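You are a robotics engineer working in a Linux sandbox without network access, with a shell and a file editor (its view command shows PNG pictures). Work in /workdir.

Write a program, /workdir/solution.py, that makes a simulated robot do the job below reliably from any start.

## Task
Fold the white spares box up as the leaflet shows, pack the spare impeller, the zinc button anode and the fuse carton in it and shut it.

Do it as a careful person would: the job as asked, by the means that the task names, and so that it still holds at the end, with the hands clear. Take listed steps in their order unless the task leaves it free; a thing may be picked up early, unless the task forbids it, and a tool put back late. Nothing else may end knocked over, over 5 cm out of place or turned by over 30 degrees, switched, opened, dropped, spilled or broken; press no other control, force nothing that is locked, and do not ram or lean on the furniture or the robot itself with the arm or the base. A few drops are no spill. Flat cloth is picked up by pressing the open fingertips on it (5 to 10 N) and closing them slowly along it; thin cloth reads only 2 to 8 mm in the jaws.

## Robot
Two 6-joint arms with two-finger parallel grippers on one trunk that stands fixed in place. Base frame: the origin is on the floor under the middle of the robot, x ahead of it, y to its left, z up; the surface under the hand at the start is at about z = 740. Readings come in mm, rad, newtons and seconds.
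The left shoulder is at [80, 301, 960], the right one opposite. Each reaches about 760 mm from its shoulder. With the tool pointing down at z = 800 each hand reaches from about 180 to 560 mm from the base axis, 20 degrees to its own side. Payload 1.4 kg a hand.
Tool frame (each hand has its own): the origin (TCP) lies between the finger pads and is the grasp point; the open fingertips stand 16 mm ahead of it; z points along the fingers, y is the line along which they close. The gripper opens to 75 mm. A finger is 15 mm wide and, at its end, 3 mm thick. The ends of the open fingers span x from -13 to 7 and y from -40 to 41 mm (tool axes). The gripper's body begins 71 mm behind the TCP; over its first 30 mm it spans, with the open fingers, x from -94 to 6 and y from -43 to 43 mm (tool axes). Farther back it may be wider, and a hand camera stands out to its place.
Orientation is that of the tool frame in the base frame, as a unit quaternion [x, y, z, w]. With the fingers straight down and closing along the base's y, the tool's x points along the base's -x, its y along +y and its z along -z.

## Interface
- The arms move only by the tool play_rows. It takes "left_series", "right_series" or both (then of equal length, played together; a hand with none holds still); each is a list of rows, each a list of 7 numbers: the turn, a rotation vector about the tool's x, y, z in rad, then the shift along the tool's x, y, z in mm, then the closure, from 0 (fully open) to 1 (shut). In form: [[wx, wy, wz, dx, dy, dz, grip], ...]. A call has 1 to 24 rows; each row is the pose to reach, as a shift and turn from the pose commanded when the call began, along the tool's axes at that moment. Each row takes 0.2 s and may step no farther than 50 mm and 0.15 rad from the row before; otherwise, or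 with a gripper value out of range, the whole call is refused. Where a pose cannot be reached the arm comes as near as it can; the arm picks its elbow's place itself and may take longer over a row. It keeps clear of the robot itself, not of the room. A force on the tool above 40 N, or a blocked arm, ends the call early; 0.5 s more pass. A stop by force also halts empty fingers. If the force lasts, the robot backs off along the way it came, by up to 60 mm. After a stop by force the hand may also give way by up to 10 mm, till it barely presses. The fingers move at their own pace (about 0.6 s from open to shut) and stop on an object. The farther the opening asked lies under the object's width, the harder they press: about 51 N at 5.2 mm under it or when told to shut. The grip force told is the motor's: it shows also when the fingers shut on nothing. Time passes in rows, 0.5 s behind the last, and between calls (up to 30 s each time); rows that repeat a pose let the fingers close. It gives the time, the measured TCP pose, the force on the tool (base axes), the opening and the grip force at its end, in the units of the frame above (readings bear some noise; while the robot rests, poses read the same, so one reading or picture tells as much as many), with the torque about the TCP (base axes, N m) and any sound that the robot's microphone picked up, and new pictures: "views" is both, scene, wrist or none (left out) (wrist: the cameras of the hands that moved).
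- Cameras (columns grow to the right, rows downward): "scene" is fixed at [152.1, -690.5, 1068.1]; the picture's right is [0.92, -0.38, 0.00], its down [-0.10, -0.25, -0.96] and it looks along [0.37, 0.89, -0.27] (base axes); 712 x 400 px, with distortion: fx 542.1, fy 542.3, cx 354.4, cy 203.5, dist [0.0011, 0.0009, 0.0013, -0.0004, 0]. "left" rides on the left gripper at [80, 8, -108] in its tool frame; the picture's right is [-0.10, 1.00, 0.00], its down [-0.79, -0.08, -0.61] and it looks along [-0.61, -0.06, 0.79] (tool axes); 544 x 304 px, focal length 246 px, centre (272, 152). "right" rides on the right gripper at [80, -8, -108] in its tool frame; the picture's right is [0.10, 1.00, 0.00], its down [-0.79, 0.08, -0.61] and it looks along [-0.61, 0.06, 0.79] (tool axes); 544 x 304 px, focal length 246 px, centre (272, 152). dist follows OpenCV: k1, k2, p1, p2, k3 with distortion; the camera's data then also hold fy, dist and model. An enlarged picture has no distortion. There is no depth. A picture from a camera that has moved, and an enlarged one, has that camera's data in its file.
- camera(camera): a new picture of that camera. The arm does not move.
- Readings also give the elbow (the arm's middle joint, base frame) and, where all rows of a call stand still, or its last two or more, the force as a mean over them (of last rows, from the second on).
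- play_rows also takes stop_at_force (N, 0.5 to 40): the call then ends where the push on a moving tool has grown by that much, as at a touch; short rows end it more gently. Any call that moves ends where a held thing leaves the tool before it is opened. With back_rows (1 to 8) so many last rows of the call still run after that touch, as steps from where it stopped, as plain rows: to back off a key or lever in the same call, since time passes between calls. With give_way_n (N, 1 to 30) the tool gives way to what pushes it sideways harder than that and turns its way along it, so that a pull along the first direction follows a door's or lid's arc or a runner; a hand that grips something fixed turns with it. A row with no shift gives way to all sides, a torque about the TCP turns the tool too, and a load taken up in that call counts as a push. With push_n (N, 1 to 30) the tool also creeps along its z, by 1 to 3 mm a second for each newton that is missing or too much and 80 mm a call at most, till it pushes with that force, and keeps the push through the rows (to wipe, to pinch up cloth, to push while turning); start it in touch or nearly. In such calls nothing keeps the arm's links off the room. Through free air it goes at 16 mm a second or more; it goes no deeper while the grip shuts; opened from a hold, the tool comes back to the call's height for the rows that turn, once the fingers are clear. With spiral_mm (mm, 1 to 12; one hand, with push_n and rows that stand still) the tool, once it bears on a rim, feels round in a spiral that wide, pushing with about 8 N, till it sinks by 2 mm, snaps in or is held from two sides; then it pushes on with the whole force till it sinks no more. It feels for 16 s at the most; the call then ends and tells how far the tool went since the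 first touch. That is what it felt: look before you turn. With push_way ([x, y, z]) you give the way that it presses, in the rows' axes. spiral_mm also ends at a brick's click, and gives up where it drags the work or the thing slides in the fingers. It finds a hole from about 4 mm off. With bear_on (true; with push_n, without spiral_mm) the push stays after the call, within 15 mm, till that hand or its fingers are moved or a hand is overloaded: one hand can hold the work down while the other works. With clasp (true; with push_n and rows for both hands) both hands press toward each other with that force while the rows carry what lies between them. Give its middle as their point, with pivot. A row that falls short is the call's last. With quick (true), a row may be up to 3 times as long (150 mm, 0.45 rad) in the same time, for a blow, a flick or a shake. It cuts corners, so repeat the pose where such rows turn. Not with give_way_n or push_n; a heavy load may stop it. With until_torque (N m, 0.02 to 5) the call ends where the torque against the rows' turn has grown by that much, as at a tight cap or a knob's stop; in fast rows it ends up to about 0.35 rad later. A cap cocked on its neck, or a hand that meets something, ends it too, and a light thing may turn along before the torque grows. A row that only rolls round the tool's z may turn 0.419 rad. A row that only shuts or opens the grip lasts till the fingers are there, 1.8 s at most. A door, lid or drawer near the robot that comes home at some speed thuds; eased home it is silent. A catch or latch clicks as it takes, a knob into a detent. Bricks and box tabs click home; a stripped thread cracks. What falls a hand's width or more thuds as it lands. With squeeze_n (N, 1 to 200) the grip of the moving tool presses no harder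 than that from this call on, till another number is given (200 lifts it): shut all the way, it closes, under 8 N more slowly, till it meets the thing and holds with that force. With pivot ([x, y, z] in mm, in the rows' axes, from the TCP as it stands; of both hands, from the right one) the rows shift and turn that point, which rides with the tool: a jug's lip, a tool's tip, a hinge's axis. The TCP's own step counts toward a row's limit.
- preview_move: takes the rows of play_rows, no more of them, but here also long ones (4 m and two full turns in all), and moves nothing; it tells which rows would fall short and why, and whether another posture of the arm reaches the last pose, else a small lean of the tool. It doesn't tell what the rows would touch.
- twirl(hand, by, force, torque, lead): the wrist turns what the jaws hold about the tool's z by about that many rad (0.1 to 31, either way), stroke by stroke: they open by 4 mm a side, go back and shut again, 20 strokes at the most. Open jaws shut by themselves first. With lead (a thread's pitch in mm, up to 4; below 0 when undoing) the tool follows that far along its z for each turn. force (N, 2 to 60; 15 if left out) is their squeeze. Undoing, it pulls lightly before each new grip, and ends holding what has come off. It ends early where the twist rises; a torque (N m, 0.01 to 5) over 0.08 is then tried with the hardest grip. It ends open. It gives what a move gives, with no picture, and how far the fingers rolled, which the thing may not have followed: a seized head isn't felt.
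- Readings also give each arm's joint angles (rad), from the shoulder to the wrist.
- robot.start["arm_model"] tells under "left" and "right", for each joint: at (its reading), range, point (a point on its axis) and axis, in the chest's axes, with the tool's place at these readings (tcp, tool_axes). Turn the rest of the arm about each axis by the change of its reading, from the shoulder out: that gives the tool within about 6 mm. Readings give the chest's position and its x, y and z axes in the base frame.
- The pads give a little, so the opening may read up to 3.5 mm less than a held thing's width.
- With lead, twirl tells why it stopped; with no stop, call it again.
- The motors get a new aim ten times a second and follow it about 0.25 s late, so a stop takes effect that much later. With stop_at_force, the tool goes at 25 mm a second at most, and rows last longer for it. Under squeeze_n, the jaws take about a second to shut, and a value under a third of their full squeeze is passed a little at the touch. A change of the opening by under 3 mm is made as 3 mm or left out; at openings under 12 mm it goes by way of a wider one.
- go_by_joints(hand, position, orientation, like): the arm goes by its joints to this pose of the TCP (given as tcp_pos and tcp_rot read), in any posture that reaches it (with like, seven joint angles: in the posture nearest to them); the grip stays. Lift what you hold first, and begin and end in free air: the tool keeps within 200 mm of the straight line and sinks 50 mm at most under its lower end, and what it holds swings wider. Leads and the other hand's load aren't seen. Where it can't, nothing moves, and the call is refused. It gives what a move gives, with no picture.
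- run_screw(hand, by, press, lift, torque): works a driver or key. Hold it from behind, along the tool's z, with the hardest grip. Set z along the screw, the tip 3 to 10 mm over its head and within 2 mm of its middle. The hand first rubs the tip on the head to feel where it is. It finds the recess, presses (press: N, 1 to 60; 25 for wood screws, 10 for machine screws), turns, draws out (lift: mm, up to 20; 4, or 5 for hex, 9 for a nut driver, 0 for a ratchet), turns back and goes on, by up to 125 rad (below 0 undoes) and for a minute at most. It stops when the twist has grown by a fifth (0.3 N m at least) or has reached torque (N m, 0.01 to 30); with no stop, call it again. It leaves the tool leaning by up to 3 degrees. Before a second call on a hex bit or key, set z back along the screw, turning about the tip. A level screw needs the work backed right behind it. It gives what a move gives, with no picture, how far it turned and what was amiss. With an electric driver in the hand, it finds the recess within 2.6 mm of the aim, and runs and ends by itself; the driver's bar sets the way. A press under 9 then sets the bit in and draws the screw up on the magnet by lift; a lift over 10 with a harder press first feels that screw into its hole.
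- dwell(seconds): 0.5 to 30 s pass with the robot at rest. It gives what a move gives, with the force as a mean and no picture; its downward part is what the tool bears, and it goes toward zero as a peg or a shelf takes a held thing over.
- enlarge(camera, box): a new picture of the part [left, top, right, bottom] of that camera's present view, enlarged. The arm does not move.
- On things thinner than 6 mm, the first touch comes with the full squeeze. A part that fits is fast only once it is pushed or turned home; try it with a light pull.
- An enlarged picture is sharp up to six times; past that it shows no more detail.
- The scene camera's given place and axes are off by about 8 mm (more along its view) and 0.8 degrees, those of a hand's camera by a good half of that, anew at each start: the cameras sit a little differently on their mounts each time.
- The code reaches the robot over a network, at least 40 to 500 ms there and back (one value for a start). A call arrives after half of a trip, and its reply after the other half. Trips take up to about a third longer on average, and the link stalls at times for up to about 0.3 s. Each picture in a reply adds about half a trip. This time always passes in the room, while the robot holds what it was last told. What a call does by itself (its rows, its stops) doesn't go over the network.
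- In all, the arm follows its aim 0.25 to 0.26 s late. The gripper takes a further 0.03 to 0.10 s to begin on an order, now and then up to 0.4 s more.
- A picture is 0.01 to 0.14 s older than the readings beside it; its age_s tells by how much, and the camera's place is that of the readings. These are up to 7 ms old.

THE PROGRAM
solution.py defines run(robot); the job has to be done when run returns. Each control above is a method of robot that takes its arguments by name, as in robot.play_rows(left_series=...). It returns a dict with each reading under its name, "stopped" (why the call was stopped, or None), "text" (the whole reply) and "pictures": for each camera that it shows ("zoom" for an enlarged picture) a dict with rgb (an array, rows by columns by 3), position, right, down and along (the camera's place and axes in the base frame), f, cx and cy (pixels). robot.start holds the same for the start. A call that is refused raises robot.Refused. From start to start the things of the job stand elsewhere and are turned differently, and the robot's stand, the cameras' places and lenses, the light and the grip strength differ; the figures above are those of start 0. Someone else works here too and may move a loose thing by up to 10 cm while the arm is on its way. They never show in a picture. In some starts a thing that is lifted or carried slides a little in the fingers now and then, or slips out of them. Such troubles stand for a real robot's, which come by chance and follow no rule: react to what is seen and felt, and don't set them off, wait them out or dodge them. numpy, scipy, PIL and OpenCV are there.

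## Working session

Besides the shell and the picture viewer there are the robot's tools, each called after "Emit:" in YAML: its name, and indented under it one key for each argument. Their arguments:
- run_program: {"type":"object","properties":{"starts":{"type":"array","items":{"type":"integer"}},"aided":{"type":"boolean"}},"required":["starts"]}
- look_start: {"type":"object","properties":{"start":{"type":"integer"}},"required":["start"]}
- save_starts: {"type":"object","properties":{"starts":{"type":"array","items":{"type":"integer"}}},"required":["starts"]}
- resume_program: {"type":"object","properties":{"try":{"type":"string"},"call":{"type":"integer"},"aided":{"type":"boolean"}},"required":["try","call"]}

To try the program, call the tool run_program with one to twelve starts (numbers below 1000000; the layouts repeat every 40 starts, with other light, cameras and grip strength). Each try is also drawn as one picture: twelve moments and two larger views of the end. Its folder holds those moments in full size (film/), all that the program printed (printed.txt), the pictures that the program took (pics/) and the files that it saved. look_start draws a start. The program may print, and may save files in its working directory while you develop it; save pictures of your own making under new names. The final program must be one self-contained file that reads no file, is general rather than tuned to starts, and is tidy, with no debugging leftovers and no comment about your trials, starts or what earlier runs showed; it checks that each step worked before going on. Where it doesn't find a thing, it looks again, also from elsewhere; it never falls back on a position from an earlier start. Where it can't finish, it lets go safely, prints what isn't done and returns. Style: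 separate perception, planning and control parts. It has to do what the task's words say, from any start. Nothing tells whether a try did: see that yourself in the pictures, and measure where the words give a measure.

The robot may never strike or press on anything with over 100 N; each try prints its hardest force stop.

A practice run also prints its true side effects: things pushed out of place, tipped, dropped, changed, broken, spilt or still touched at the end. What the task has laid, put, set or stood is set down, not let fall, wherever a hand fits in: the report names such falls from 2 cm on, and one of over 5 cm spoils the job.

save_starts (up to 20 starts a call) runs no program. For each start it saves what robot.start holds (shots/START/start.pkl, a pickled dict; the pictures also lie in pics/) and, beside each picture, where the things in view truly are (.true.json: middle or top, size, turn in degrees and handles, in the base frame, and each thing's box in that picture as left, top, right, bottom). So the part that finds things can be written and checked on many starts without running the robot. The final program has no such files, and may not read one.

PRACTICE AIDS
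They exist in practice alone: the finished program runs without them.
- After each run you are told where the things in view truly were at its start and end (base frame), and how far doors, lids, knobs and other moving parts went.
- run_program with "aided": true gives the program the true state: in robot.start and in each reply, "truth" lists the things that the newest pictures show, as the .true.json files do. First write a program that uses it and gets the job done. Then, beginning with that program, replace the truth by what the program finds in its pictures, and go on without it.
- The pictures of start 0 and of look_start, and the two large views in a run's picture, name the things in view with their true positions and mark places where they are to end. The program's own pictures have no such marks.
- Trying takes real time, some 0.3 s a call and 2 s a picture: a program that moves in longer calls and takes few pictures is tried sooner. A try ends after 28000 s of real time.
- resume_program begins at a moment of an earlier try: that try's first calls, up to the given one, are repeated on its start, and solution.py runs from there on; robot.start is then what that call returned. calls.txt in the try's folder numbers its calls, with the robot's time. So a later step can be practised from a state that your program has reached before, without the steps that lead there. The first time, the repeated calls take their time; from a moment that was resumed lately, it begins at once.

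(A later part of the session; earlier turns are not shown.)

```bash
cd /workdir && cat src/e_planb.py
```

```text
# ----- The strokes of each step ----------------------------------------------

SHUT, OPEN = 1.0, 0.0
NO_PUSH = np.zeros(3)
KEEP = 0.6  # the part of its deepest fold that a crease keeps once it has been held
HOLD_TIME = 14.0
ONE_PLY, DOUBLE_WALL = (1.0, 9.0), (5.5, 15.0)  # what the jaws read on them


def closure(width):
    return float(np.clip(1 - width / OPENING, 0, 1))


class Aim:
    """What a hand is to do: its true pose, the force its tip exerts, and its closure."""

    def __init__(self, T, push=NO_PUSH, grip=None):
        self.T, self.push, self.grip = T, np.asarray(push, float), grip


def as_aim(aim):
    return aim if isinstance(aim, Aim) else Aim(aim)


# ways: {hand: aims}; step: mm a row; free: a way through free air; reads: what the jaws must read afterwards.
Stroke = collections.namedtuple("Stroke", "ways step free squeeze reads hold", defaults=(30.0, False, None, None, 0.0))


class Script:
    """The strokes of one step for a hand, and the angles at which they should leave the creases."""

    def __init__(self, hand, result=()):
        self.hand, self.result, self.strokes = hand, dict(result), []

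    def reach(self, T, grip, by=25.0):
        self.strokes.append(Stroke({self.hand: [Aim(backed(T, by), grip=grip)]}, free=True))
        if by:
            self.move([T], 15)

    def move(self, aims, step=30.0, helper=None, **options):
        ways = {hand: list(map(as_aim, way)) for hand, way in ((self.hand, aims), (opposite(self.hand), helper)) if way}
        self.strokes.append(Stroke(ways, step, **options))

    def pinch(self, T, squeeze, before=()):
        self.move([*before, Aim(T, grip=closure(13)), T, Aim(T, grip=SHUT), T, T, T], 12, squeeze=squeeze, reads=ONE_PLY)

    def poses(self):
        """Every (hand, pose, opening) that the script names."""
        grips = dict.fromkeys(HANDS, SHUT)
        for stroke in self.strokes:
            for hand, aims in stroke.ways.items():
                for aim in aims:
                    grips[hand] = grips[hand] if aim.grip is None else aim.grip
                    yield hand, aim.T, OPENING * (1 - grips[hand])


def hold_floor(box, hand, v, lean, force):
    """Shut fingertips press the card down, so far from the middle toward the hand's own end."""
    own = 1 if hand == box.front_hand else -1
    T = placed(box.tilt(own * box.v, 0, lean * own), (6, 0, 16), box.spot(0, own * v, CARD))
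    script = Script(hand)
    script.reach(shifted(T, 8 * Z), SHUT)
    script.move([T, Aim(T, -force * Z)], 5)
    return script


def raise_side(box, sign, force=4.0):
    """Lift the flat front ear by the friction of a pad on its edge, take hold of it and swing the side up."""
    side, ear = "side" + ends(sign), "front ear" + ends(sign)
    out, v, width, top = sign * box.place[:3, 0], box.v, 40.0, 140.0
    inward = -20 if sign == box.far else 20
    first = box.tilt(-box.u, inward, 8)
    pad = (6 * np.sign(-first[2, 0]), width / 2 * np.sign(first[:, 1] @ v), 16)

    def at_edge(r, angle, lean):
        hinge = carry(box.place, (sign * 124, -EAR_HINGE, 0))
        return placed(box.tilt(-box.u, inward, lean), pad, hinge + r * (cosd(angle) * v + sind(angle) * Z))

    def held(angle, bend, torque=0.0):
        prefer = unit(-Z + np.tan(np.radians(np.interp(angle, [0, 90], [20, 12]))) * out - 0.3 * v)
        normal = box.panel(ear, **{side: angle, ear: max(bend, -13)})[:3, 2]
        z = unit(prefer - normal * (prefer @ normal))
        point = carry(box.panel(ear, **{side: angle, ear: bend}), (sign * 128, -119, CARD / 2))
        arm = point - carry(box.place, (sign * HALF_X, 0, CARD / 2))
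        arm -= v * (arm @ v)
        return Aim(placed(axes(z, box.far * np.cross(normal, z)), (0, 0, 6), point), torque * np.cross(sign * v, arm) / (arm @ arm))

    script, start = Script(box.front_hand, {side: 77.0, ear: 0.0}), at_edge(EAR + 9, 0, 8)
    script.reach(shifted(start, 10 * Z), closure(width))
    script.move([shifted(start, 3 * Z), Aim(start, -2 * Z), Aim(at_edge(EAR, 0, 8), -2 * Z - v),
                 Aim(at_edge(EAR - 2, 0, 8), -2 * Z - force * v)], 5)
    script.move([Aim(at_edge(EAR - 3, k, 8 - k / 2), -force * (cosd(k) * v + sind(k) * Z)
                     + min(0.05 * k, 1) * (cosd(k) * Z - sind(k) * v)) for k in range(4, 33, 4)], 4)
    script.move([at_edge(EAR, 32, -8), at_edge(EAR + 14, 28, 0), at_edge(EAR + 14, 10, 25)], 8)
    script.move([shifted(at_edge(r, 0, 30), 1.5 * Z) for r in (EAR + 12, EAR - 5)]
                + [at_edge(r, k, 30) for r, k in ((52, 5), (50, 15), (47, 28), (43, 45), (40, 60))], 5)
    script.pinch(held(0, 60).T, 20)
    script.move([held(k, 60, min(260, 13 * k)) for k in range(10, 81, 10)], 8, reads=ONE_PLY)
    script.move([held(85, k, 130) for k in (45, 30, 15, 0, -5)], 8)
    script.move([held(k, np.interp(k, [110, 155], [-3, -25]), 180) for k in np.linspace(95, top, 5)], 8, reads=ONE_PLY, hold=HOLD_TIME)
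    T = held(87, 0).T
    script.move([held(k, np.interp(k, [110, 155], [0, -25])) for k in (128, 115, 100)] + [T, Aim(T, grip=closure(26)), T, backed(T, 45)], 12)
    return script


def press_side(box, sign, top=153.0):
    """Bend a raised side far inward with a fingertip, so that it stays upright when let go."""
    side, out, rot = "side" + ends(sign), sign * box.place[:3, 0], box.tilt(box.v, 0, 25)

    def pressing(angle, torque=0.0, radius=42.0):
        beyond = (WALL if angle < 90 else radius) * cosd(angle) + 4.5 * sind(angle)
        point = box.spot(0, 40, CARD / 2 + radius * sind(angle) - CARD / 2 * cosd(angle)) + (HALF_X + beyond) * out
        inward = cosd(max(angle, 90)) * Z - sind(max(angle, 90)) * out
        return Aim(placed(rot, (6, 0, 16), point), torque / radius * unit(inward - 0.2 * Z * (angle > 115)))

    script, begin = Script(box.front_hand, {side: 88.0, "front ear" + ends(sign): -12.0, "back ear" + ends(sign): -12.0}), box.angles[side]
    script.reach(shifted(pressing(begin).T, 14 * out), SHUT)
    script.move([pressing(k, np.interp(k, [begin, 130, 136, 148], [0, 190, 220, 380])) for k in np.linspace(begin, top, 11)], 8, hold=HOLD_TIME)
    script.move([pressing(k) for k in np.linspace(top - 8, 85, 5)] + [shifted(pressing(85).T, 10 * out + k * Z) for k in (0, 30)], 10)
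    return script


def fold_ear(box, end, sign, width=34.0, top=146.0):
    """Take an ear of a standing side from above and roll it in."""
    side, ear, along = "side" + ends(sign), f"{end} ear{ends(sign)}", -1 if end == "front" else 1

    def held(angle):
        P = box.panel(ear, **{side: 89, ear: max(angle, 0 if sign == box.far else 25)})
        point = carry(box.panel(ear, **{side: 89, ear: angle}), (sign * 140, along * (EAR_HINGE + 43), CARD / 2))
        return placed(axes(-sign * P[:3, 0], P[:3, 1] * along * sign * box.far) @ turn(Y, -10 * (sign == box.far)), (0, 0, 6), point)

    script, begin, rest = Script(box.front_hand if end == "front" else box.lid_hand, {ear: KEEP * top}), box.angles[ear], KEEP * top
    script.reach(backed(held(begin), 35), closure(width))
    script.pinch(held(max(begin, 30)), 25, [held(begin)])
    script.move([held(k) for k in np.linspace(max(begin, 30), top, 12)[1:]], 10, reads=ONE_PLY, hold=HOLD_TIME)
    T = held(rest)
    script.move([held(k) for k in np.linspace(top, rest, 6)[1:]] + [Aim(T, grip=closure(20)), T, backed(T, 40)], 10)
    return script


def on_arc(box, end, radius, angle, lean, width=40.0, outer=True):
    """The pose with the outer or inner fingertip on an arc about the front (1) or back (-1) wall's crease."""
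    rot = box.tilt(-box.u, 0, lean * end)
    tip = (0, (width / 2 if outer else -width / 2 - 3) * np.sign(rot[:, 1] @ box.v) * end, 16)
    return placed(rot, tip, box.spot(0, end * (HALF_Y + radius * cosd(angle)), radius * sind(angle)))


def raise_front(box, force=7.0):
    """Lift the flat front end by the friction of a pad on its edge, and crease the front wall."""
    length, v = WALL + WALL_TOP + INNER, box.v

    def lifted(k):
        T = on_arc(box, 1, length - np.interp(k, [0, 24, 40], [3, 5, 6]), k, np.interp(k, [0, 12, 24, 40], [8, 3, 3, 12]))
        return Aim(T, min(force, 270 / (length * sind(k))) * (0.15 * Z - v))

    script, start = Script(box.front_hand, {"front": 38.0}), on_arc(box, 1, length + 9, 0, 8)
    script.reach(shifted(start, 10 * Z), closure(40))
    script.move([shifted(start, 3 * Z), Aim(start, -2 * Z), Aim(on_arc(box, 1, length, 0, 8), -2 * Z - v),
                 Aim(on_arc(box, 1, length - 2, 0, 8), -2 * Z - force * v)], 5)
    script.move([lifted(k) for k in np.arange(3, 40, 3)], 5)
    script.move([Aim(on_arc(box, 1, *k), -2 * v) for k in ((100, 45, 18), (95, 55, 20), (92, 65, 20), (92, 75, 20), (92, 86, 20))], 6)
    script.move([on_arc(box, 1, 95, k, 20) for k in (75, 60, 45)] + [shifted(on_arc(box, 1, 95, 42, 20), 50 * Z)], 10)
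    return script


def astride(box, inner, outer, z, lean=0.0, down=0.0, inward=0.0):
    """The fingers astride the front wall, with their pads at these places along v."""
    rot = box.tilt(-box.u, 0, lean)
    tip = (0, (inner - outer) / 2 * np.sign(rot[:, 1] @ box.v), 16)
    return Aim(placed(rot, tip, box.spot(0, inner, z)), -down * Z - inward * box.v, closure(outer - inner))


def roll_over(box):
    """One finger stands the front wall up and rolls the wall top and the inner wall over, into the box."""
    script = Script(box.front_hand, {"front": 89.0, "top": 96.0, "inner": 62.0})
    begin = box.angles["front"]
    rise = [on_arc(box, 1, r, k, 25, 60, False) for r, k in ((150, begin + 4), (130, begin - 11), (100, begin - 5), (100, 55), (102, 75))]
    script.reach(rise[0], closure(60))
    script.move(rise[1:] + [astride(box, 72, 132, 102, 25, 0, 2)], 10, squeeze=40)
    for part in (((55, 115, 97, 20, 2, 2.5), (42, 102, 86, 15, 4, 2), (34, 94, 73, 10, 5.5, 1), (31, 88, 63, 5, 6)),
                 ((31, 86, 55, 5, 7), (31, 84, 48, 5, 8), (33, 82, 40, 5, 8), (37, 80, 32, 5, 6)),
                 ((40, 79, 22, 3, 4), (42, 79, 10, 0, 1), (50, 79, 10))):
        script.move([astride(box, *k) for k in part for _ in range(2)], 5)
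    return script


def straddle_wall(box):
    script = Script(box.front_hand)
    script.reach(astride(box, 40, 86, 10).T, closure(46), 65)
    return script


def squeeze_wall(box, hard):
    """Squeeze the double wall so that the inner wall's tabs come over their slots."""
    script, T = Script(box.front_hand, {"front": 90.0, "top": 80.0, "inner": 99.0}), astride(box, 66, 78, 9).T
    if hard:
        script.move([Aim(T, grip=SHUT)] * 6, squeeze=200, reads=DOUBLE_WALL, hold=8)
    else:
        script.move([Aim(T, -1.5 * Z, closure(9))] * 4, hold=4)
    script.move([Aim(T, grip=closure(18))] * 4)
    return script


def push_inner_wall(box):
    """One finger pushes the inner wall's foot outward and down."""
    script = Script(box.front_hand, {"front": 90.0, "top": 80.0, "inner": 99.0})
    script.move([astride(box, 60, 92, 12)] + [astride(box, 68, 100, 12, inward=-f) for f in (5, 11, 16, 16, 16)], 5)
    script.move([astride(box, 68, 100, 6, inward=-15)] * 3 + [astride(box, 68, 100, 6), astride(box, 62, 82, 9)], 5)
    return script


def press_wall_top(box):
    script = Script(box.front_hand, {"front": 90.0, "top": 90.0, "inner": 89.0})
    T = placed(box.tilt(box.v), TIP, box.spot(0, 70, 57))
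    script.reach(shifted(T, 10 * Z), SHUT)
    script.move([Aim(T, -f * Z) for f in (3, 8, 14, 20, 26) for _ in range(2)], 5, hold=3)
    script.move([T, shifted(T, 40 * Z)], 10)
    return script


def front_grip(box, tipped=0.0):
    """The pose that has the front wall between the pads, with the tray tipped forward by so much."""
    T = placed(box.tilt(-box.u), TIP, box.spot(0, 73.2, 22))
    return about(box.spot(0, 78, 0), turn(np.cross(Z, box.v), tipped)) @ T


def hold_front(box):
    script, T = Script(box.front_hand), front_grip(box)
    script.reach(T, closure(32), 55)
    script.move([Aim(T, grip=SHUT), T, T, T, Aim(T, -8 * Z)], squeeze=200, reads=DOUBLE_WALL)
    return script


def raise_lid(box):
    """Tip the tray so that a finger gets under the lid's end, take hold of it and crease the back wall."""
    def held(back, lid):
        P = box.panel("lid", back=back, lid=lid)
        return placed(axes(-P[:3, 1], -box.u), TIP, carry(P, (0, HALF_Y + WALL + LID - 18, CARD / 2)))

    def under(radius, angle):
        return on_arc(box, -1, radius, angle, 45, 70)

    script = Script(box.lid_hand, {"back": 39.0, "lid": 5.0})
    script.reach(under(285, 3), closure(70))
    script.move([], 5, [Aim(front_grip(box, k), -4 * Z) for k in (3, 6)])
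    script.move([under(260, 2.5), under(222, 3)], 10)
    script.move([], 5, [Aim(front_grip(box, k), -8 * Z) for k in (3, -1)])
    script.move([under(*k) for k in ((220, 10), (216, 20), (210, 30), (205, 38), (178, 39))], 12)
    script.pinch(held(33, 12), 200)
    script.move([held(k, np.interp(k, [33, 60], [12, 0])) for k in np.linspace(40, 94, 9)], 12, reads=ONE_PLY, hold=HOLD_TIME)
    T = held(41, 20)
    script.move([held(*k) for k in ((80, 8), (70, 22), (58, 38), (50, 52), (48, 52), (44, 35))]
                + [T, Aim(T, grip=closure(30)), T, backed(T, 85)], 20)
    return script


def fold_wing(box, sign, top=152.0):
    wing, rest = "wing" + ends(sign), 0.59 * top
    slant, least = (5, 0) if sign == box.far else (15, 22)

    def held(angle):
        P = box.panel(wing, **{wing: max(angle, least)})
        rot = axes(-cosd(slant) * P[:3, 1] - sind(slant) * sign * P[:3, 0], -sign * P[:3, 0])
        return placed(rot, (0, 0, 6), carry(box.panel(wing, **{wing: angle}), (sign * (WING_HINGE + 36), 241, CARD / 2)))

    script, begin = Script(box.lid_hand, {wing: rest}), box.angles[wing]
    script.reach(backed(held(begin), 25), closure(34), 15)
    script.pinch(held(max(begin, least)), 200, [held(begin)])
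    script.move([held(k) for k in np.linspace(max(begin, least), top, 13)[1:]], 10, reads=ONE_PLY, hold=HOLD_TIME)
    T = held(rest)
    script.move([held(k) for k in np.linspace(top, rest, 6)[1:]] + [Aim(T, grip=closure(22)), T, backed(T, 45)], 10)
    return script


def fold_flap(box, top=125.0, slant=22.0):
    """Roll the flap over; the lid is lowered meanwhile to keep the wrist within its range."""
    back, lid, begin, rest = box.angles["back"], box.angles["lid"], box.angles["flap"], 0.59 * top

    def held(angle, rise=None):
        rise = np.interp(angle, [0, 40, 80, 100, 115, 130], [1, 0.96, 0.8, 0.64, 0.5, 0.4]) if rise is None else rise
        P = box.panel("flap", back=back * rise, lid=lid * rise, flap=angle)
        rot = axes(-cosd(slant) * P[:3, 1] + sind(slant) * box.u, -box.u)
        return placed(rot, (0, 0, 6), carry(P, (0, HALF_Y + WALL + LID + 26, CARD / 2)))

    script, T = Script(box.lid_hand, {"flap": rest, "back": 24.0, "lid": 15.0}), held(begin, 1)
    script.reach(backed(T, 25), closure(34), 15)
    script.pinch(T, 200, [T])
    script.move([held(k) for k in np.linspace(begin, top, 13)[1:]], 10, reads=ONE_PLY, hold=HOLD_TIME)
    T = held(rest, 0.9)
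    script.move([held(k) for k in np.linspace(top, rest, 6)[1:-1]] + [T, Aim(T, grip=closure(26)), T, backed(T, 45)], 10)
    return script


def on_lid(box, back, lid, s, lean, force=0.0, off=0.0, ahead=0.0):
    """One open finger on the outside of the lid, so far from its crease."""
    P, rot = box.panel("lid", back=back, lid=lid), box.tilt(-box.u, 0, -lean)
    tip = (0, (OPENING / 2 + 1.5) * np.sign(rot[:, 1] @ box.v), 16)
    return Aim(placed(rot, tip, carry(P, (0, HALF_Y + WALL + s, -1 - off))), force * P[:3, 2] + ahead * box.v, OPEN)


def on_flap(box, lid, flap, r, force=0.0, off=0.0):
    """Shut fingertips on the outside of the flap, so far from its crease."""
    P = box.panel("flap", back=90, lid=lid, flap=flap)
    return Aim(placed(box.tilt(box.v, 0, 38), (-6, 0, 16), carry(P, (0, HALF_Y + WALL + LID + r, -off))), force * P[:3, 2], SHUT)


def stand_lid_up(box):
    back, lid = box.angles["back"], box.angles["lid"]
    script = Script(box.lid_hand, {"back": 90.0, "lid": lid + 4})
    script.reach(on_lid(box, back, lid, 126, 48, off=14).T, OPEN)
    script.move([on_lid(box, back + s * (90 - back), lid + 4 * s, 125, 48, 1.5) for s in np.linspace(0.1, 1, 5)], 10)
    return script


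def tuck_flap(box):
    """The lid hand brings the lid over while the other hand bends the flap in behind the inner wall."""
    script, flap = Script(box.front_hand, {"back": 89.0, "lid": 86.0, "flap": 92.0}), box.angles["flap"]
    script.reach(shifted(on_flap(box, 68, 74, 28).T, 35 * box.v + 15 * Z), SHUT, 0)
    script.move([], 6, [on_lid(box, 90, lid, s, lean, 255 / s) for lid, s, lean in ((35, 100, 45), (50, 78, 40), (60, 64, 36), (68, 58, 35))
                        if lid > box.angles["lid"]])
    script.move([on_flap(box, 66, flap, 33, off=8)], 8, [on_lid(box, 90, 68, 62, 31, 5.5, ahead=1)])
    for lid, flap, r, force, down in ((67, 90, 33, 2.5, 5), (67, 104, 33, 3.5, 5), (72, 103, 30, 4, 6), (77, 101, 24, 4.5, 7), (81, 98, 16, 4, 6)):
        script.move([on_flap(box, lid, flap, r, force)] * 2, 4, [on_lid(box, 90, lid, 62, 31, down, ahead=2)])
    T = on_flap(box, 81, 98, 16).T
    script.move([shifted(T, 8 * box.v + 6 * Z), shifted(T, 25 * box.v + 30 * Z)], 6)
    return script


def lid_press(box):
    """The pose with shut fingertips on the front part of the shut lid."""
    return placed(box.tilt(box.v, 0, 25), (6, 0, 16), box.spot(0, 50, WALL + CARD))
```

```bash
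cd /workdir && cat src/e_planc.py
```

```text
# ----- The order of the steps, and where the box has to lie for them ----------

# holder: the arguments of hold_floor, or None for a grip on the front wall; plan(box, earlier tries) gives a script.
Step = collections.namedtuple("Step", "what site holder plan least")


def procedure(box):
    """The leaflet's steps; each is done when the creases have at least these angles."""
    front, lid, signs = box.front_hand, box.lid_hand, (box.far, -box.far)
    steps = [Step("raise the sides", "tray", (lid, 35, 35, 22), lambda box, again, s=s: raise_side(box, s, 4 + again),
                  {"side" + ends(s): 35}) for s in signs]
    steps += [Step("raise the sides", "tray", (lid, 55, 41, 22), lambda box, again, s=s: press_side(box, s),
                   {"side" + ends(s): 81}) for s in signs]
    steps += [Step(f"fold the {end} ears in", "tray", (holder, 115, 35, 18),
                   lambda box, again, end=end, s=s: fold_ear(box, end, s, 34 + 8 * again), {f"{end} ear{ends(s)}": 70})
              for end, holder in (("front", lid), ("back", front)) for s in signs]
    steps += [Step("raise the front wall", "tray", (lid, 58, 41, 22), lambda box, again: raise_front(box, 7 + again), {"front": 25}),
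              Step("lock the inner wall", "tray", (lid, 58, 41, 22), lambda box, again: roll_over(box), {"top": 80, "inner": 80}),
              Step("raise the back wall and the lid", "lid", None, lambda box, again: raise_lid(box), {"back": 24})]
    steps += [Step("fold the wings", "wing" + ends(s), None, lambda box, again, s=s: fold_wing(box, s), {"wing" + ends(s): 80})
              for s in signs[::-1]]
    return steps + [Step("fold the flap", "flap", None, lambda box, again: fold_flap(box), {"flap": 55})]


def holding(box, holder):
    return hold_front(box) if holder is None else hold_floor(box, *holder)


class Site:
    """Rates the places of the box for a group of scripts, by the room (mm) that the tightest pose leaves."""

    AMPLE = 14.0

    def __init__(self, box, models):
        self.box, self.models, self.poses, self.body = box, models, [], np.zeros((0, 3))

    def add(self, rehearsal, script):
        back = inverse(rehearsal.place)
        for hand, T, width in script.poses():
            if not self.poses or np.max(gap(back @ T, self.poses[-1][1])) > 8:
                self.poses.append((hand, back @ T, width))
        self.body = np.vstack([self.body, *box_hulls(np.eye(4), rehearsal.angles)])

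    def rate(self, place, to_beat=-np.inf):
        box = self.box
        floor = carry(place, [(*corner, 0) for corner in PANELS["floor"][3]])
        worst = min(self.AMPLE, 0.5 * (box.table.inset(floor).min() + 45), leaflet_distance(box.leaflet, carry(place, self.body)).min())
        for k, (hand, T, width) in enumerate(self.poses):
            if worst <= to_beat:
                self.poses.insert(0, self.poses.pop(max(k - 1, 0)))
                break
            room = box.clearances(hand, place @ T, width, {})
            worst = min(worst, 4 * (np.degrees(self.models[hand].joints_for(place @ T)[1]) - 1.5), room["beam"], room["leaflet"])
        return worst

    def choose(self, near):
        """Settle on the best place; of equally good ones, on the nearest to this one."""
        side, square = np.sign(near[0, 0]), 90 - 90 * np.sign(near[0, 0])
        grid = [on_table(x, -side * y, square + yaw) for x in range(330, 471, 14) for y in range(-80, 181, 20) for yaw in range(-24, 25, 6)]
        self.place, self.score = near, -np.inf

        def consider(places):
            for place in places:
                score = self.rate(place, self.score + 0.3)
                if score > self.score + 0.3:
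                    self.place, self.score = place, score

        consider(sorted(grid, key=lambda place: np.dot(gap(place, near), (1, 3))))
        for step in (8, 4, 4, 2):
            consider([on_table(*(np.r_[self.place[:2, 3], yaw_of(self.place)] + step * np.array(move) * (1, 1, 0.4)))
                      for move in itertools.product((0, -1, 1), repeat=3)])
        return self.place

    def will_do(self, place):
        return self.rate(place) > min(self.score - 3, 6)

    def footprint(self):
        """The points near the table that the box and the hands take up."""
        points = np.vstack([self.body, *(carry(T, np.vstack(hand_points(width))[::5]) for _, T, width in self.poses)])
        return carry(self.place, points[points[:, 2] < 40])


def plan_sites(box, models):
    """Rehearse the whole job and find a place for each group of steps."""
    rehearsal = copy.copy(box)
    rehearsal.angles, sites = dict(box.angles), collections.defaultdict(lambda: Site(box, models))

    def rehearse(site, script):
        sites[site].add(rehearsal, script)
        rehearsal.angles.update(script.result)

    for step in procedure(box):
        rehearse(step.site, holding(rehearsal, step.holder))
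        rehearse(step.site, step.plan(rehearsal, 0))
        if "inner" in step.least:
            rehearse(step.site, press_wall_top(rehearsal))
    for plan in (hold_front, stand_lid_up, tuck_flap):
        rehearse("shut", plan(rehearsal))
    place = box.place
    for site in sites.values():
        place = site.choose(place)
    return dict(sites)


def pitched(azimuth, pitch):
    """A tool pointing down, with its camera toward the azimuth and its top leant that way."""
    return turn(Z, azimuth) @ turn(Y, pitch) @ axes(-Z, X)


def slack(box, model, T, width, other=None, touching=()):
    """The least room that a pose near the table leaves, beyond the margins."""
    room = np.degrees(model.joints_for(T)[1])
    if room < 2:
        return 4 * (room - 2) - 20
    panels = {name: P for name, P in panel_poses(box.place, box.angles).items() if name not in touching}
    found = box.clearances(model.hand, T, width, panels, other)
    return min(4 * (room - 2), *(c + 8 * (name in panels or name == "spares") for name, c in found.items() if name != "table"))


def drag(box, models, target, force=12.0):
    """Scripts in which both hands press on flat card and slide it toward the target, and where it should get to."""
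    spots = {box.front_hand: (("front", 103), ("inner", 160), ("floor", 45)), box.lid_hand: (("lid", -205), ("back", -103), ("floor", -45))}
    flat = [name for name, P in panel_poses(box.place, box.angles).items() if P[2, 2] > 0.998]
    travel = np.linalg.norm(carry(target, BLANK_RIM[0]) - carry(box.place, BLANK_RIM[0]), axis=1).max()

    def press(hand, part, others):
        """The hand's poses along the way, if there are any."""
        options = itertools.product(range(3), (0, -55, 55), (0, 15, 28, 40), (0, 45, -45, 90, -90))
        for k, u, pitch, azimuth in sorted(options, key=lambda o: np.abs(o) @ (20, 0.2, 0.5, 0.1)):
            panel, v = spots[hand][k]
            point = carry(inverse(box.place), box.spot(u, v, CARD))
            points = np.array([carry(blend(box.place, target, s), point) for s in np.linspace(0, part, 4 + int(part * travel / 6))])
            rot = pitched(azimuth_of(arm_base(hand) - points.mean(0)) + azimuth, pitch)
            way = [placed(rot, (6 * (pitch > 0), 0, 16), p) for p in points]
            if panel in flat and box.table.inset(points).min() > 15 and all(
                    slack(box, models[hand], way[i], 0, others and (others[i], 0), flat) > 0 for i in (0, -1, len(way) // 2)):
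                return way
        return None

    for part in min(1.08, 230 / travel) * np.array([1, 0.6, 0.3]):
        first = press(box.front_hand, part, None)
        second = first and press(box.lid_hand, part, first)
        if second:
            scripts = Script(box.front_hand), Script(box.lid_hand)
            for script, way in zip(scripts, (first, second)):
                script.reach(shifted(way[0], 12 * Z), SHUT, 15)
            for aims, step in ((lambda way: [way[0], Aim(way[0], -force * Z)], 5),
                               (lambda way: [Aim(B, force * (0.35 * unit(B[:3, 3] - A[:3, 3] + 1e-3 * Z) - Z)) for A, B in zip(way, way[1:])], 9),
                               (lambda way: [Aim(way[-1], -force * Z)] * 2 + [way[-1], shifted(way[-1], 25 * Z)], 8)):
                scripts[1].move(aims(second), step, aims(first))
            return scripts, blend(box.place, target, 0.87 * part)
    raise Trouble("the hands cannot get at the card to slide it")


# ----- Carrying the spares ------------------------------------------------------

HOVER = 65.0
Transfer = collections.namedtuple("Transfer", "hand take put place")


def grasp_pose(at, azimuth, pitch):
    """The fingers on either side of a spare that stands at this point, just clear of what it stands on."""
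    T = placed(pitched(azimuth, pitch), (-3, 0, 8), at + 12 * Z)
    return shifted(T, (at[2] + 4 - carry(T, FINGER)[:, 2].min()) * Z)


def plan_transfer(box, models, name, place, target, along=None, hands=HANDS):
    """The easiest way to carry a spare to a point, with the hand's camera along a given line if need be; or None."""
    found = []
    for hand, pitch in itertools.product(hands, (0, 10, 20, 30, 41)):
        def easiest(at, azimuths, width):
            rated = []
            for azimuth, cost in azimuths:
                T = grasp_pose(at, azimuth, pitch)
                room = min(slack(box, models[hand], shifted(T, up * Z), width, touching=["floor"]) for up in (0, HOVER))
                if room > 0:
                    rated.append((cost - 3 * min(room, 6), azimuth))
            return min(rated, default=None)

        def any_way(at):
            return [(azimuth_of(arm_base(hand) - at) + a, 0.1 * abs(a)) for a in (0, 25, -25, 50, -50, 75, -75, 100, -100)]

        def lined_up(yaw, skews):
            return [(yaw + flip + a, abs(a)) for flip in (0, 180) for a in skews]

        at = place[:3, 3]
        take = easiest(at, lined_up(yaw_of(place), (0, 12, -12, 24, -24)) if name == "carton" else any_way(at), OPENING)
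        put = take and easiest(target, any_way(target) if along is None else
                               lined_up(azimuth_of(along), [0] if name == "carton" else (0, 20, -20)), SPARES[name].width + 10)
        if put:
            found.append((0.5 * pitch + take[0] + put[0], Transfer(hand, grasp_pose(at, take[1], pitch), grasp_pose(target, put[1], pitch),
                                                                   pose(turn(Z, put[1]), target))))
    return min(found, key=lambda f: f[0])[1] if found else None


def free_spots(box, bench, name, place, taken):
    """Bare points of the table, out of the way of the taken points and in easy reach, the handiest first."""
    radius, bare = SPARES[name].radius, (bench.share("table") > 0.5) | on_blank(carry(inverse(bench.blank), bench.points), 12)
    for other, at in {**box.spares, name: place}.items():
        bare |= spare_distance(other, at, bench.points.reshape(-1, 3)).reshape(bare.shape) < 25
    bare = cv2.blur(bare.astype(np.float32), (2 * int(radius / bench.CELL) + 3,) * 2) > 0.85
    points = bench.points[::4, ::4][bare[::4, ::4]]
    points = points[(box.table.inset(points) > radius + 10) & (leaflet_distance(box.leaflet, points) > radius + 25)]
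    room = cdist(points[:, :2], taken[:, :2]).min(1) - radius - 25
    for at in box.spares.values():
        room = np.minimum(room, np.linalg.norm(points - at[:3, 3], axis=1) - radius - 85)
    reach = np.min([np.linalg.norm(points - arm_base(hand) * (1, 1, 0) - TABLE * Z, axis=1) for hand in HANDS], 0)
    cost = (np.maximum(np.abs(reach - 380) - 80, 0) + 0.2 * np.linalg.norm(points - place[:3, 3], axis=1)
            - np.minimum(room, 40) - np.minimum(box.table.inset(points) - radius, 50))
    return points[room > 0][np.argsort(cost[room > 0])]
```

```bash
cd /workdir && cat src/g_job.py
```

```text
Hold = collections.namedtuple("Hold", "holder hand place")


class Worker(Layout):
    """Moves the hands among the things, and keeps its idea of them up to date."""

    def __init__(self, arms):
        super().__init__(on_table(400, 0, 0))
        self.arms, self.models = arms, arms.model
        self.palettes, self.leads = {}, {name: [] for name in SPARES}
        self.held, self.busy, self.seen, self.packed = None, set(), False, set()

    # ----- Moving

    def travel(self, hand, q, grip=None):
        """Take a hand through free air to these joint angles."""
        arms, other = self.arms, opposite(hand)
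        grip = arms.grip[hand] if grip is None else grip
        width = max(arms.width(hand), OPENING * (1 - grip))
        arms.swing(hand, self.route(self.models[hand], arms.wanted[hand], q, width, arms.hands()[other]), grip)

    def go_to(self, hand, T, grip=None):
        self.travel(hand, self.models[hand].joints_for(T)[0], grip)
        self.arms.settle(hand)

    def park(self, hand):
        if np.abs(self.arms.wanted[hand] - PARK[hand]).max() > 0.01:
            self.travel(hand, PARK[hand])

    def make_way(self, hand, poses):
        """Park the other hand if it is idle and near any of these poses."""
        other = opposite(hand)
        at, width = self.arms.hands()[other]
        if other not in self.busy and any(hands_apart({hand: T, other: at}, {hand: OPENING, other: width}) < 70 for T in poses):
            self.park(other)

    def perform(self, script):
        arms, hand = self.arms, script.hand
        if all(h == hand for h, _, _ in script.poses()):
            self.make_way(hand, [T for _, T, _ in script.poses()][::3])
        self.seen = False
        for stroke in script.strokes:
            if stroke.free:
                self.go_to(hand, stroke.ways[hand][0].T, stroke.ways[hand][0].grip)
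            elif stroke.ways:
                arms.move(stroke.ways, stroke.step, **({"squeeze_n": stroke.squeeze} if stroke.squeeze else {}))
            if stroke.reads and not stroke.reads[0] <= arms.width(hand) <= stroke.reads[1]:
                raise Hitch(f"the {hand} jaws read {arms.width(hand):.1f} mm where they should hold card")
            if stroke.hold:
                arms.wait(stroke.hold)
        self.angles.update(script.result)

    def back_off(self, hand):
        """Let go of whatever the hand has and draw it back."""
        arms = self.arms
        T = arms.at(hand)
        grip = closure(arms.width(hand) + 22) if 0.3 < arms.width(hand) < 60 else arms.grip[hand]
        away = [backed(T, 45), shifted(T, 45 * Z)]
        away = max(away, key=lambda A: min(0, self.models[hand].joints_for(A)[1], self.clearances(hand, A, OPENING, {})["beam"]))
        try:
            arms.move({hand: [T, Aim(T, grip=grip), T, T, away]}, 10)
        except Hitch as hitch:
            print("While drawing back:", hitch)
        self.busy.discard(hand)
        if self.held and self.held.hand == hand:
            self.held = None

    def hold(self, holder):
        script = holding(self, holder)
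        self.held = Hold(holder, script.hand, self.place)
        self.perform(script)
        self.busy.add(script.hand)

    def let_go(self):
        if self.held:
            holder, hand, _ = self.held
            T = self.arms.goal(hand)
            way = [T, shifted(T, 10 * Z)] if holder else [T, Aim(T, grip=closure(26)), T, T, shifted(T, 50 * Z)]
            self.arms.move({hand: way}, 10)
            self.busy.discard(hand)
            self.held = None

    # ----- Looking

    def photograph(self, camera):
        picture = self.arms.picture(camera)
        picture.classes = self.palettes[camera].classes(picture.rgb)
        for hand in HANDS:
            if len(self.load[hand]):
                picture.hidden = picture.hidden | picture.covered([carry(self.arms.at(hand), self.load[hand])], 4)
        picture.blind = self.blind(picture)
        return picture

    def box_picture(self, hand):
        picture = self.photograph(hand)
        picture.blind = picture.blind | picture.covered([carry(at, SPARES[name].hull) for name, at in self.spares.items()], 8)
        return picture

    def look(self, hands, before=None, subject=()):
        """Bring the box's place and creases up to date; before holds the creases as they were ahead of the last step."""
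        arms, pictures, taken, state = self.arms, [], {hand: [] for hand in HANDS}, None
        for k, hand in enumerate((list(hands) * 3)[:len(hands) + 2]):
            q = self.box_view(self.models[hand], arms.hands(), subject, taken[hand])
            if q is None:
                continue
            self.travel(hand, q)
            taken[hand].append(q)
            pictures.insert(0, self.box_picture(hand))
            if k + 1 >= len(hands):
                state = locate_box(pictures, self.place, self.angles, before or self.angles)
                if state.wrong < 400:
                    break
        if state is None or state.wrong > 4000:
            raise Trouble("the box is not to be made out")
        self.set_place(state.place)
        self.angles, self.seen = state.angles, True

    def see_spares(self, picture):
        """Take in the spares that a picture shows well, and return their names."""
        masked, found = picture.blind | picture.covered(box_hulls(self.place, self.angles), 3), []
        for name in ("carton", "impeller", "anode"):
            spot = None if name in self.packed else spot_spares(picture, masked).get(name)
            if spot and spot[0] > 0.6 and gap(spot[1], picture.pose)[0] < 450:
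                filled, place = fit_spare(picture, masked, name, spot[1])
                if filled > 0.55 and picture.clear(carry(place, 1.15 * SPARES[name].hull)).all():
                    self.spares[name] = place
                    found.append(name)
            if name in self.spares:
                masked = masked | picture.covered([carry(self.spares[name], SPARES[name].hull)], 2)
        return found

    def view(self, target, distance):
        """Point the camera of a free hand at the target; returns that hand, or None."""
        for hand in sorted(set(HANDS) - self.busy, key=lambda h: np.linalg.norm(target - arm_base(h))):
            other = opposite(hand)
            beside_it = self.arms.hands()[other] if other in self.busy else (forward(other, PARK[other]), OPENING)
            q = next(self.viewpoints(self.models[hand], target, distance, beside_it), None)
            if q is not None:
                self.make_way(hand, [self.models[hand].tool(q)])
                self.travel(hand, q, OPEN)
                return hand
        return None

    def find_spare(self, name):
        """Look at a spare from close by: where it was last seen, where it seemed to be, then all over the table."""
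        last = [self.spares[name][:3, 3]] if name in self.spares else []
        sweep = [np.array([x, y, TABLE]) for x in (300, 470, 640) for y in range(-600, 601, 200)]
        sweep = sorted((p for p in sweep if self.table.inset(p) > -60), key=lambda p: np.linalg.norm(p - (last + [self.place[:3, 3]])[0]))
        for target, distance in [(p, 280) for p in last + self.leads[name][:3]] + [(p, 350) for p in last + sweep]:
            hand = self.view(target, distance)
            if hand and name in self.see_spares(self.photograph(hand)):
                at = self.spares[name][:3, 3]
                if np.linalg.norm(at - target) < 60 or ((hand := self.view(at, 280)) and name in self.see_spares(self.photograph(hand))):
                    return self.spares[name]
        raise Trouble(f"the {name} is not to be found")


# =============================================================================
# The job
# =============================================================================

class Job(Worker):
    def __init__(self, arms):
        super().__init__(arms)
        self.calibration, self.bench, self.sites, self.site = Calibration(self.models), None, {}, None

    # ----- Getting to know the place

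    def first_sight(self):
        """Find the flat blank, and return the scene camera's picture."""
        arms = self.arms
        arms.play({hand: [(PARK[hand], NO_PUSH, OPEN)] * 4 for hand in HANDS})
        self.leaflet = on_table(520, 0, 0)
        scene = arms.picture("scene")
        found = find_blank(scene) or find_blank(Picture(arms.robot.start["pictures"]["scene"], "scene"))
        for y in (150, -150, 0, 300, -300):
            if not found and (hand := self.view(np.array([400.0, y, TABLE]), 380)):
                found = find_blank(arms.picture(hand))
        if not found:
            raise Trouble("the flat box is not to be found")
        self.set_place(found[0])
        self.leaflet = on_table(max(480, carry(self.place, BLANK_RIM[0])[:, 0].max() - 30), self.place[1, 3], 0)
        self.calibration.new_place(self.place)
        return scene

    def calibrate(self, hand, count):
        """Fit the arm's model to views of the flat blank, and return the pictures."""
        calibration, pictures, sighted = self.calibration, [], 0
        self.park(opposite(hand))
        for q in itertools.islice(self.blank_views(self.models[hand], len(calibration.guesses)), 2 * count + 4):
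            self.travel(hand, q, OPEN)
            picture, known = self.arms.picture(hand), len(calibration.sightings[hand]) > 2
            sighting = (known and sight_blank(picture, self.place, 14)) or sight_blank(picture, self.place, 40)
            if not sighting:
                continue
            seen_at = picture.pose @ inverse(sighting[0])
            if known and np.linalg.norm((seen_at - self.place)[:2, 3]) > 15:
                calibration.new_place(seen_at)
                pictures = []
            calibration.add(hand, picture.joints, *sighting)
            pictures, sighted = pictures + [picture], sighted + 1
            if sighted == count:
                calibration.fingertips[hand] = find_fingertips(pictures, self.models[hand].mount) or calibration.fingertips.get(hand)
            calibration.solve(2)
            self.set_place(calibration.place())
            if sighted == count:
                return pictures
        raise Trouble(f"the {hand} camera cannot make out the flat box")

    def survey(self):
        """Calibrate the arms, and find the table, the leaflet and the spares."""
        arms, pictures = self.arms, {"scene": [self.first_sight()]}
        for hand in HANDS:
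            pictures[hand] = self.calibrate(hand, 6)
            for picture in pictures[hand]:
                arms.situate(picture)
            self.palettes[hand] = Palette(pictures[hand], self.place)
            for x, y in ((350, 450), (580, 380), (560, 60), (300, 120)):
                q = next(self.viewpoints(self.models[hand], np.array([x, y * SIDE[hand], TABLE]), 340, arms.hands()[opposite(hand)]), None)
                if q is not None:
                    self.travel(hand, q)
                    pictures[hand].append(arms.picture(hand))
        fit = locate_camera(pictures["scene"][0], self.place, 14)
        if fit:
            arms.scene_pose = pictures["scene"][0].pose = fit[0]
            self.palettes["scene"] = Palette(pictures["scene"], self.place)
        pictures = [picture for camera in self.palettes for picture in pictures[camera]]
        self.bench = Bench(self.place)
        for picture in pictures:
            arms.situate(picture)
            picture.classes = self.palettes[picture.camera].classes(picture.rgb)
            self.bench.add(picture)
        self.table, leaflet = self.bench.outline(), self.bench.leaflet()
        self.leaflet = self.leaflet if leaflet is None else leaflet
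        spots = [spot_spares(p, self.blind(p) | p.covered(box_hulls(self.place, self.angles), 3)) for p in pictures]
        for name in SPARES:
            for _, place in sorted((spot[name] for spot in spots if name in spot), key=lambda spot: -spot[0]):
                if all(np.linalg.norm(place[:3, 3] - lead) > 60 for lead in self.leads[name]):
                    self.leads[name].append(place[:3, 3])
        for name in ("carton", "impeller", "anode"):
            self.find_spare(name)
        self.sites = plan_sites(self, self.models)

    def clear_the_way(self):
        """Set aside the spares that lie where the card will slide or the hands will work."""
        path = [carry(blend(self.place, self.sites["tray"].place, s), BLANK_RIM[0][::2]) for s in np.linspace(0, 1.05, 12)]
        taken = np.vstack(path + [site.footprint() for site in self.sites.values()])
        for _ in range(8):
            blocking = [name for name, at in self.spares.items()
                        if spare_distance(name, at, taken * (1, 1, 0) + TABLE * Z).min() < min(22, spare_distance(name, at, path[0]).min() - 3)]
            if not blocking:
                return
            self.set_aside(blocking[0], taken)
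        raise Trouble("the spares cannot be set aside")

    def lay_out(self):
        """Slide the flat blank to where both hands can work on it, and calibrate the arms there."""
        self.clear_the_way()
        self.look([self.front_hand])
        self.bring("tray")
        self.calibration.new_place(self.place)
        for hand in (self.front_hand, self.lid_hand):
            self.calibrate(hand, 7)

    # ----- Folding

    def bring(self, name):
        """Move the box to the place for a group of steps."""
        site, arms, hand = self.sites[name], self.arms, self.front_hand
        for _ in range(8):
            if site.will_do(self.place):
                self.site = name, self.place
                return
            try:
                if name == "tray":
                    self.let_go()
                    scripts, reached = drag(self, self.models, site.place)
                    for script in scripts:
                        self.perform(script)
                    self.set_place(reached)
                else:
                    if not self.held or self.held.holder:
                        self.let_go()
                        self.hold(None)
                    self.park(self.lid_hand)
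                    T = site.place @ inverse(self.place) @ arms.goal(hand)
                    arms.move({hand: [arms.goal(hand), T, T, Aim(T, -8 * Z)]}, 10)
                    self.set_place(site.place)
                    self.held = Hold(None, hand, self.place)
            except Hitch as hitch:
                self.recover(hitch)
            self.look([self.lid_hand if self.held else hand])
        raise Trouble("the box cannot be brought within reach")

    def recover(self, hitch):
        """Get both hands off the box after a hitch."""
        print("Trying again, as", hitch)
        for hand in sorted(HANDS, key=lambda h: bool(self.held) and h == self.held.hand):
            if self.arms.at(hand)[2, 3] < TABLE + 220:
                self.back_off(hand)
        self.held, self.busy, self.seen = None, set(), False

    def get_ready(self, site, holder, subject=()):
        """Have the box in its place, held, and seen as it is now."""
        worker = opposite(holding(self, holder).hand)
        for _ in range(5):
            if self.site[0] != site or np.dot(gap(self.place, self.site[1]), (1, 4)) > 35:
                self.bring(site)
            try:
                if not self.held or self.held.holder != holder:
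                    self.let_go()
                    self.hold(holder)
            except Hitch as hitch:
                self.recover(hitch)
            if not self.seen:
                self.look([worker], subject=subject)
            if self.held and gap(self.place, self.held.place)[0] < 12:
                return
            self.let_go()
        raise Trouble("the box cannot be held")

    def fold(self, step):
        for again in range(4):
            self.get_ready(step.site, step.holder, step.least)
            before, script = dict(self.angles), step.plan(self, again)
            try:
                self.perform(script)
                if "inner" in step.least:
                    self.seat_tabs()
            except Hitch as hitch:
                self.recover(hitch)
                self.angles.update(script.result)
            self.look([script.hand], before, step.least)
            if all(self.angles[name] >= least for name, least in step.least.items()):
                return
        raise Trouble("the card does not stay folded")

    def seat_tabs(self):
        """With the fingers astride the double wall, work at it until both tabs have clicked home."""
        arms, hand = self.arms, self.front_hand
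        for again in range(3):
            self.perform(squeeze_wall(self, True))
            for _ in range(3):
                if arms.clicks < 2:
                    self.perform(squeeze_wall(self, False))
            if arms.clicks < 2:
                self.perform(push_inner_wall(self))
            arms.move({hand: [shifted(arms.goal(hand), 65 * Z)]}, 12)
            self.look([hand])
            self.perform(press_wall_top(self))
            if arms.clicks >= 2:
                return
            self.perform(straddle_wall(self))
        raise Trouble("the inner wall's tabs do not click home")

    # ----- Packing

    def grasp(self, name, plan):
        """Pick a spare up as planned by plan(place); returns the transfer, or None if there is no way."""
        arms, spare, transfer = self.arms, SPARES[name], None
        place = self.find_spare(name)
        for _ in range(5):
            del self.spares[name]
            before, transfer = transfer, plan(place)
            self.spares[name] = place
            if transfer is None:
                return None
            hand, T = transfer.hand, transfer.take
            if before and before.hand == hand and np.max(gap(before.take, T)) < 15:
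                break
            self.make_way(hand, [T, transfer.put, shifted(transfer.put, 150 * Z)])
            self.go_to(hand, shifted(T, HOVER * Z), OPEN)
            if name not in self.see_spares(self.photograph(hand)):
                self.find_spare(name)
                transfer = None
            place = self.spares[name]
        else:
            raise Hitch(f"the {name} does not show clearly")
        arms.move({hand: [shifted(T, HOVER * Z), shifted(T, 25 * Z)]}, 15)
        arms.move({hand: [T, T]}, 8)
        arms.move({hand: [Aim(T, grip=SHUT)] * 5}, squeeze_n=spare.squeeze)
        del self.spares[name]
        self.load[hand] = carry(inverse(T) @ place, box_surface(spare.hull.min(0), spare.hull.max(0), 20))
        self.check_grip(hand, name)
        arms.move({hand: [shifted(T, 35 * Z)]}, 10)
        self.check_grip(hand, name)
        return transfer

    def check_grip(self, hand, name):
        if abs(self.arms.width(hand) - SPARES[name].width) > 7:
            self.spares[name] = on_table(*self.arms.at(hand)[:2, 3], 0)
            self.load[hand] = np.zeros((0, 3))
            raise Hitch(f"the jaws read {self.arms.width(hand):.1f} mm where they should hold the {name}")

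    def set_down(self, name, hand, T):
        arms = self.arms
        arms.move({hand: [shifted(T, 15 * Z), shifted(T, 3 * Z), Aim(T, -2 * Z), Aim(T, -2 * Z)]}, 10)
        self.check_grip(hand, name)
        arms.move({hand: [Aim(T, grip=closure(arms.width(hand) + 10)), T, T, shifted(T, (HOVER + 10) * Z)]}, 12)
        self.load[hand] = np.zeros((0, 3))

    def set_aside(self, name, taken):
        """Carry a spare to a free spot of the table that is easy to reach."""
        def plan(place):
            spots = free_spots(self, self.bench, name, place, taken)
            ways = (plan_transfer(self, self.models, name, place, spot) for spot in [*spots[:4], *spots[4::1 + len(spots) // 12]])
            return next(filter(None, ways), None)

        try:
            transfer = self.grasp(name, plan)
            if transfer is None:
                raise Trouble(f"the {name} is out of reach")
            self.go_to(transfer.hand, shifted(transfer.put, 35 * Z))
            self.set_down(name, transfer.hand, transfer.put)
            self.spares[name] = transfer.place
        except Hitch as hitch:
            self.recover(hitch)

    def pack(self, name):
        (u, v), arms = SPARES[name].slot, self.arms
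        for _ in range(6):
            self.bring("shut")
            self.let_go()
            along = self.u if name == "carton" else self.v
            try:
                transfer = self.grasp(name, lambda place: plan_transfer(self, self.models, name, place, self.spot(u, v, CARD), along))
                if transfer is None:
                    self.set_aside(name, self.sites["shut"].footprint())
                    continue
                hand, T = transfer.hand, transfer.put
                self.go_to(hand, shifted(T, HOVER * Z))
                self.check_grip(hand, name)
                self.set_down(name, hand, T)
            except Hitch as hitch:
                self.recover(hitch)
                continue
            self.spares[name] = transfer.place
            self.packed.add(name)
            self.look([hand])
            return
        raise Trouble(f"the {name} cannot be put in")

    # ----- Shutting

    def press_lid_home(self):
        arms, hand, T, force = self.arms, self.front_hand, lid_press(self), 3.0
        arms.move({hand: [shifted(T, 50 * Z + 10 * self.v), shifted(T, 20 * Z), Aim(T, -force * Z), Aim(T, -force * Z)]}, 6)
        while (high := arms.at(hand)[2, 3] - T[2, 3]) > 0.5 and force < 12:
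            force += min(0.7 * high + 0.5, 3)
            arms.move({hand: [Aim(T, -force * Z)] * 3})
        arms.move({self.lid_hand: [shifted(arms.goal(self.lid_hand), 30 * Z - 30 * self.v)]}, 10)
        arms.wait(HOLD_TIME)
        arms.move({hand: [T, shifted(T, 50 * Z)]}, 6)

    def shut(self):
        for _ in range(3):
            self.get_ready("shut", None, ("back", "lid", "flap"))
            try:
                self.perform(stand_lid_up(self))
                self.busy.add(self.lid_hand)
                self.let_go()
                self.perform(tuck_flap(self))
                self.press_lid_home()
                self.busy.clear()
            except Hitch as hitch:
                self.recover(hitch)
            self.arms.wait(HOLD_TIME)
            self.angles.update(back=89.0, lid=90.0, flap=90.0)
            self.look(HANDS, {**self.angles, "back": 50.0, "lid": 45.0, "flap": 72.0}, ("lid", "flap"))
            if min(self.angles["back"], self.angles["lid"]) > 85 and self.angles["flap"] > 80:
                return
        raise Trouble("the lid does not stay shut")

    def stages(self):
        """What there is to do, in order: (description, action)."""
        yield "look over the table", self.survey
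        yield "lay the flat box within reach", self.lay_out
        for step in procedure(self):
            yield step.what, lambda step=step: self.fold(step)
        for name in SPARES:
            yield f"pack the {name}", lambda name=name: self.pack(name)
        yield "shut the box", self.shut

    def withdraw(self):
        """Leave the hands empty and clear of everything."""
        for hand in HANDS:
            if self.arms.at(hand)[2, 3] < TABLE + 120:
                self.back_off(hand)
        for hand in HANDS:
            self.park(hand)


def run(robot):
    job = Job(Arms(robot))
    stages = job.stages()
    for what, action in stages:
        try:
            action()
        except (Trouble, Hitch, robot.Refused) as trouble:
            print(f"Stopped, as {trouble}. Not done:", "; ".join(dict.fromkeys([what] + [later for later, _ in stages])))
            break
    job.withdraw()
```

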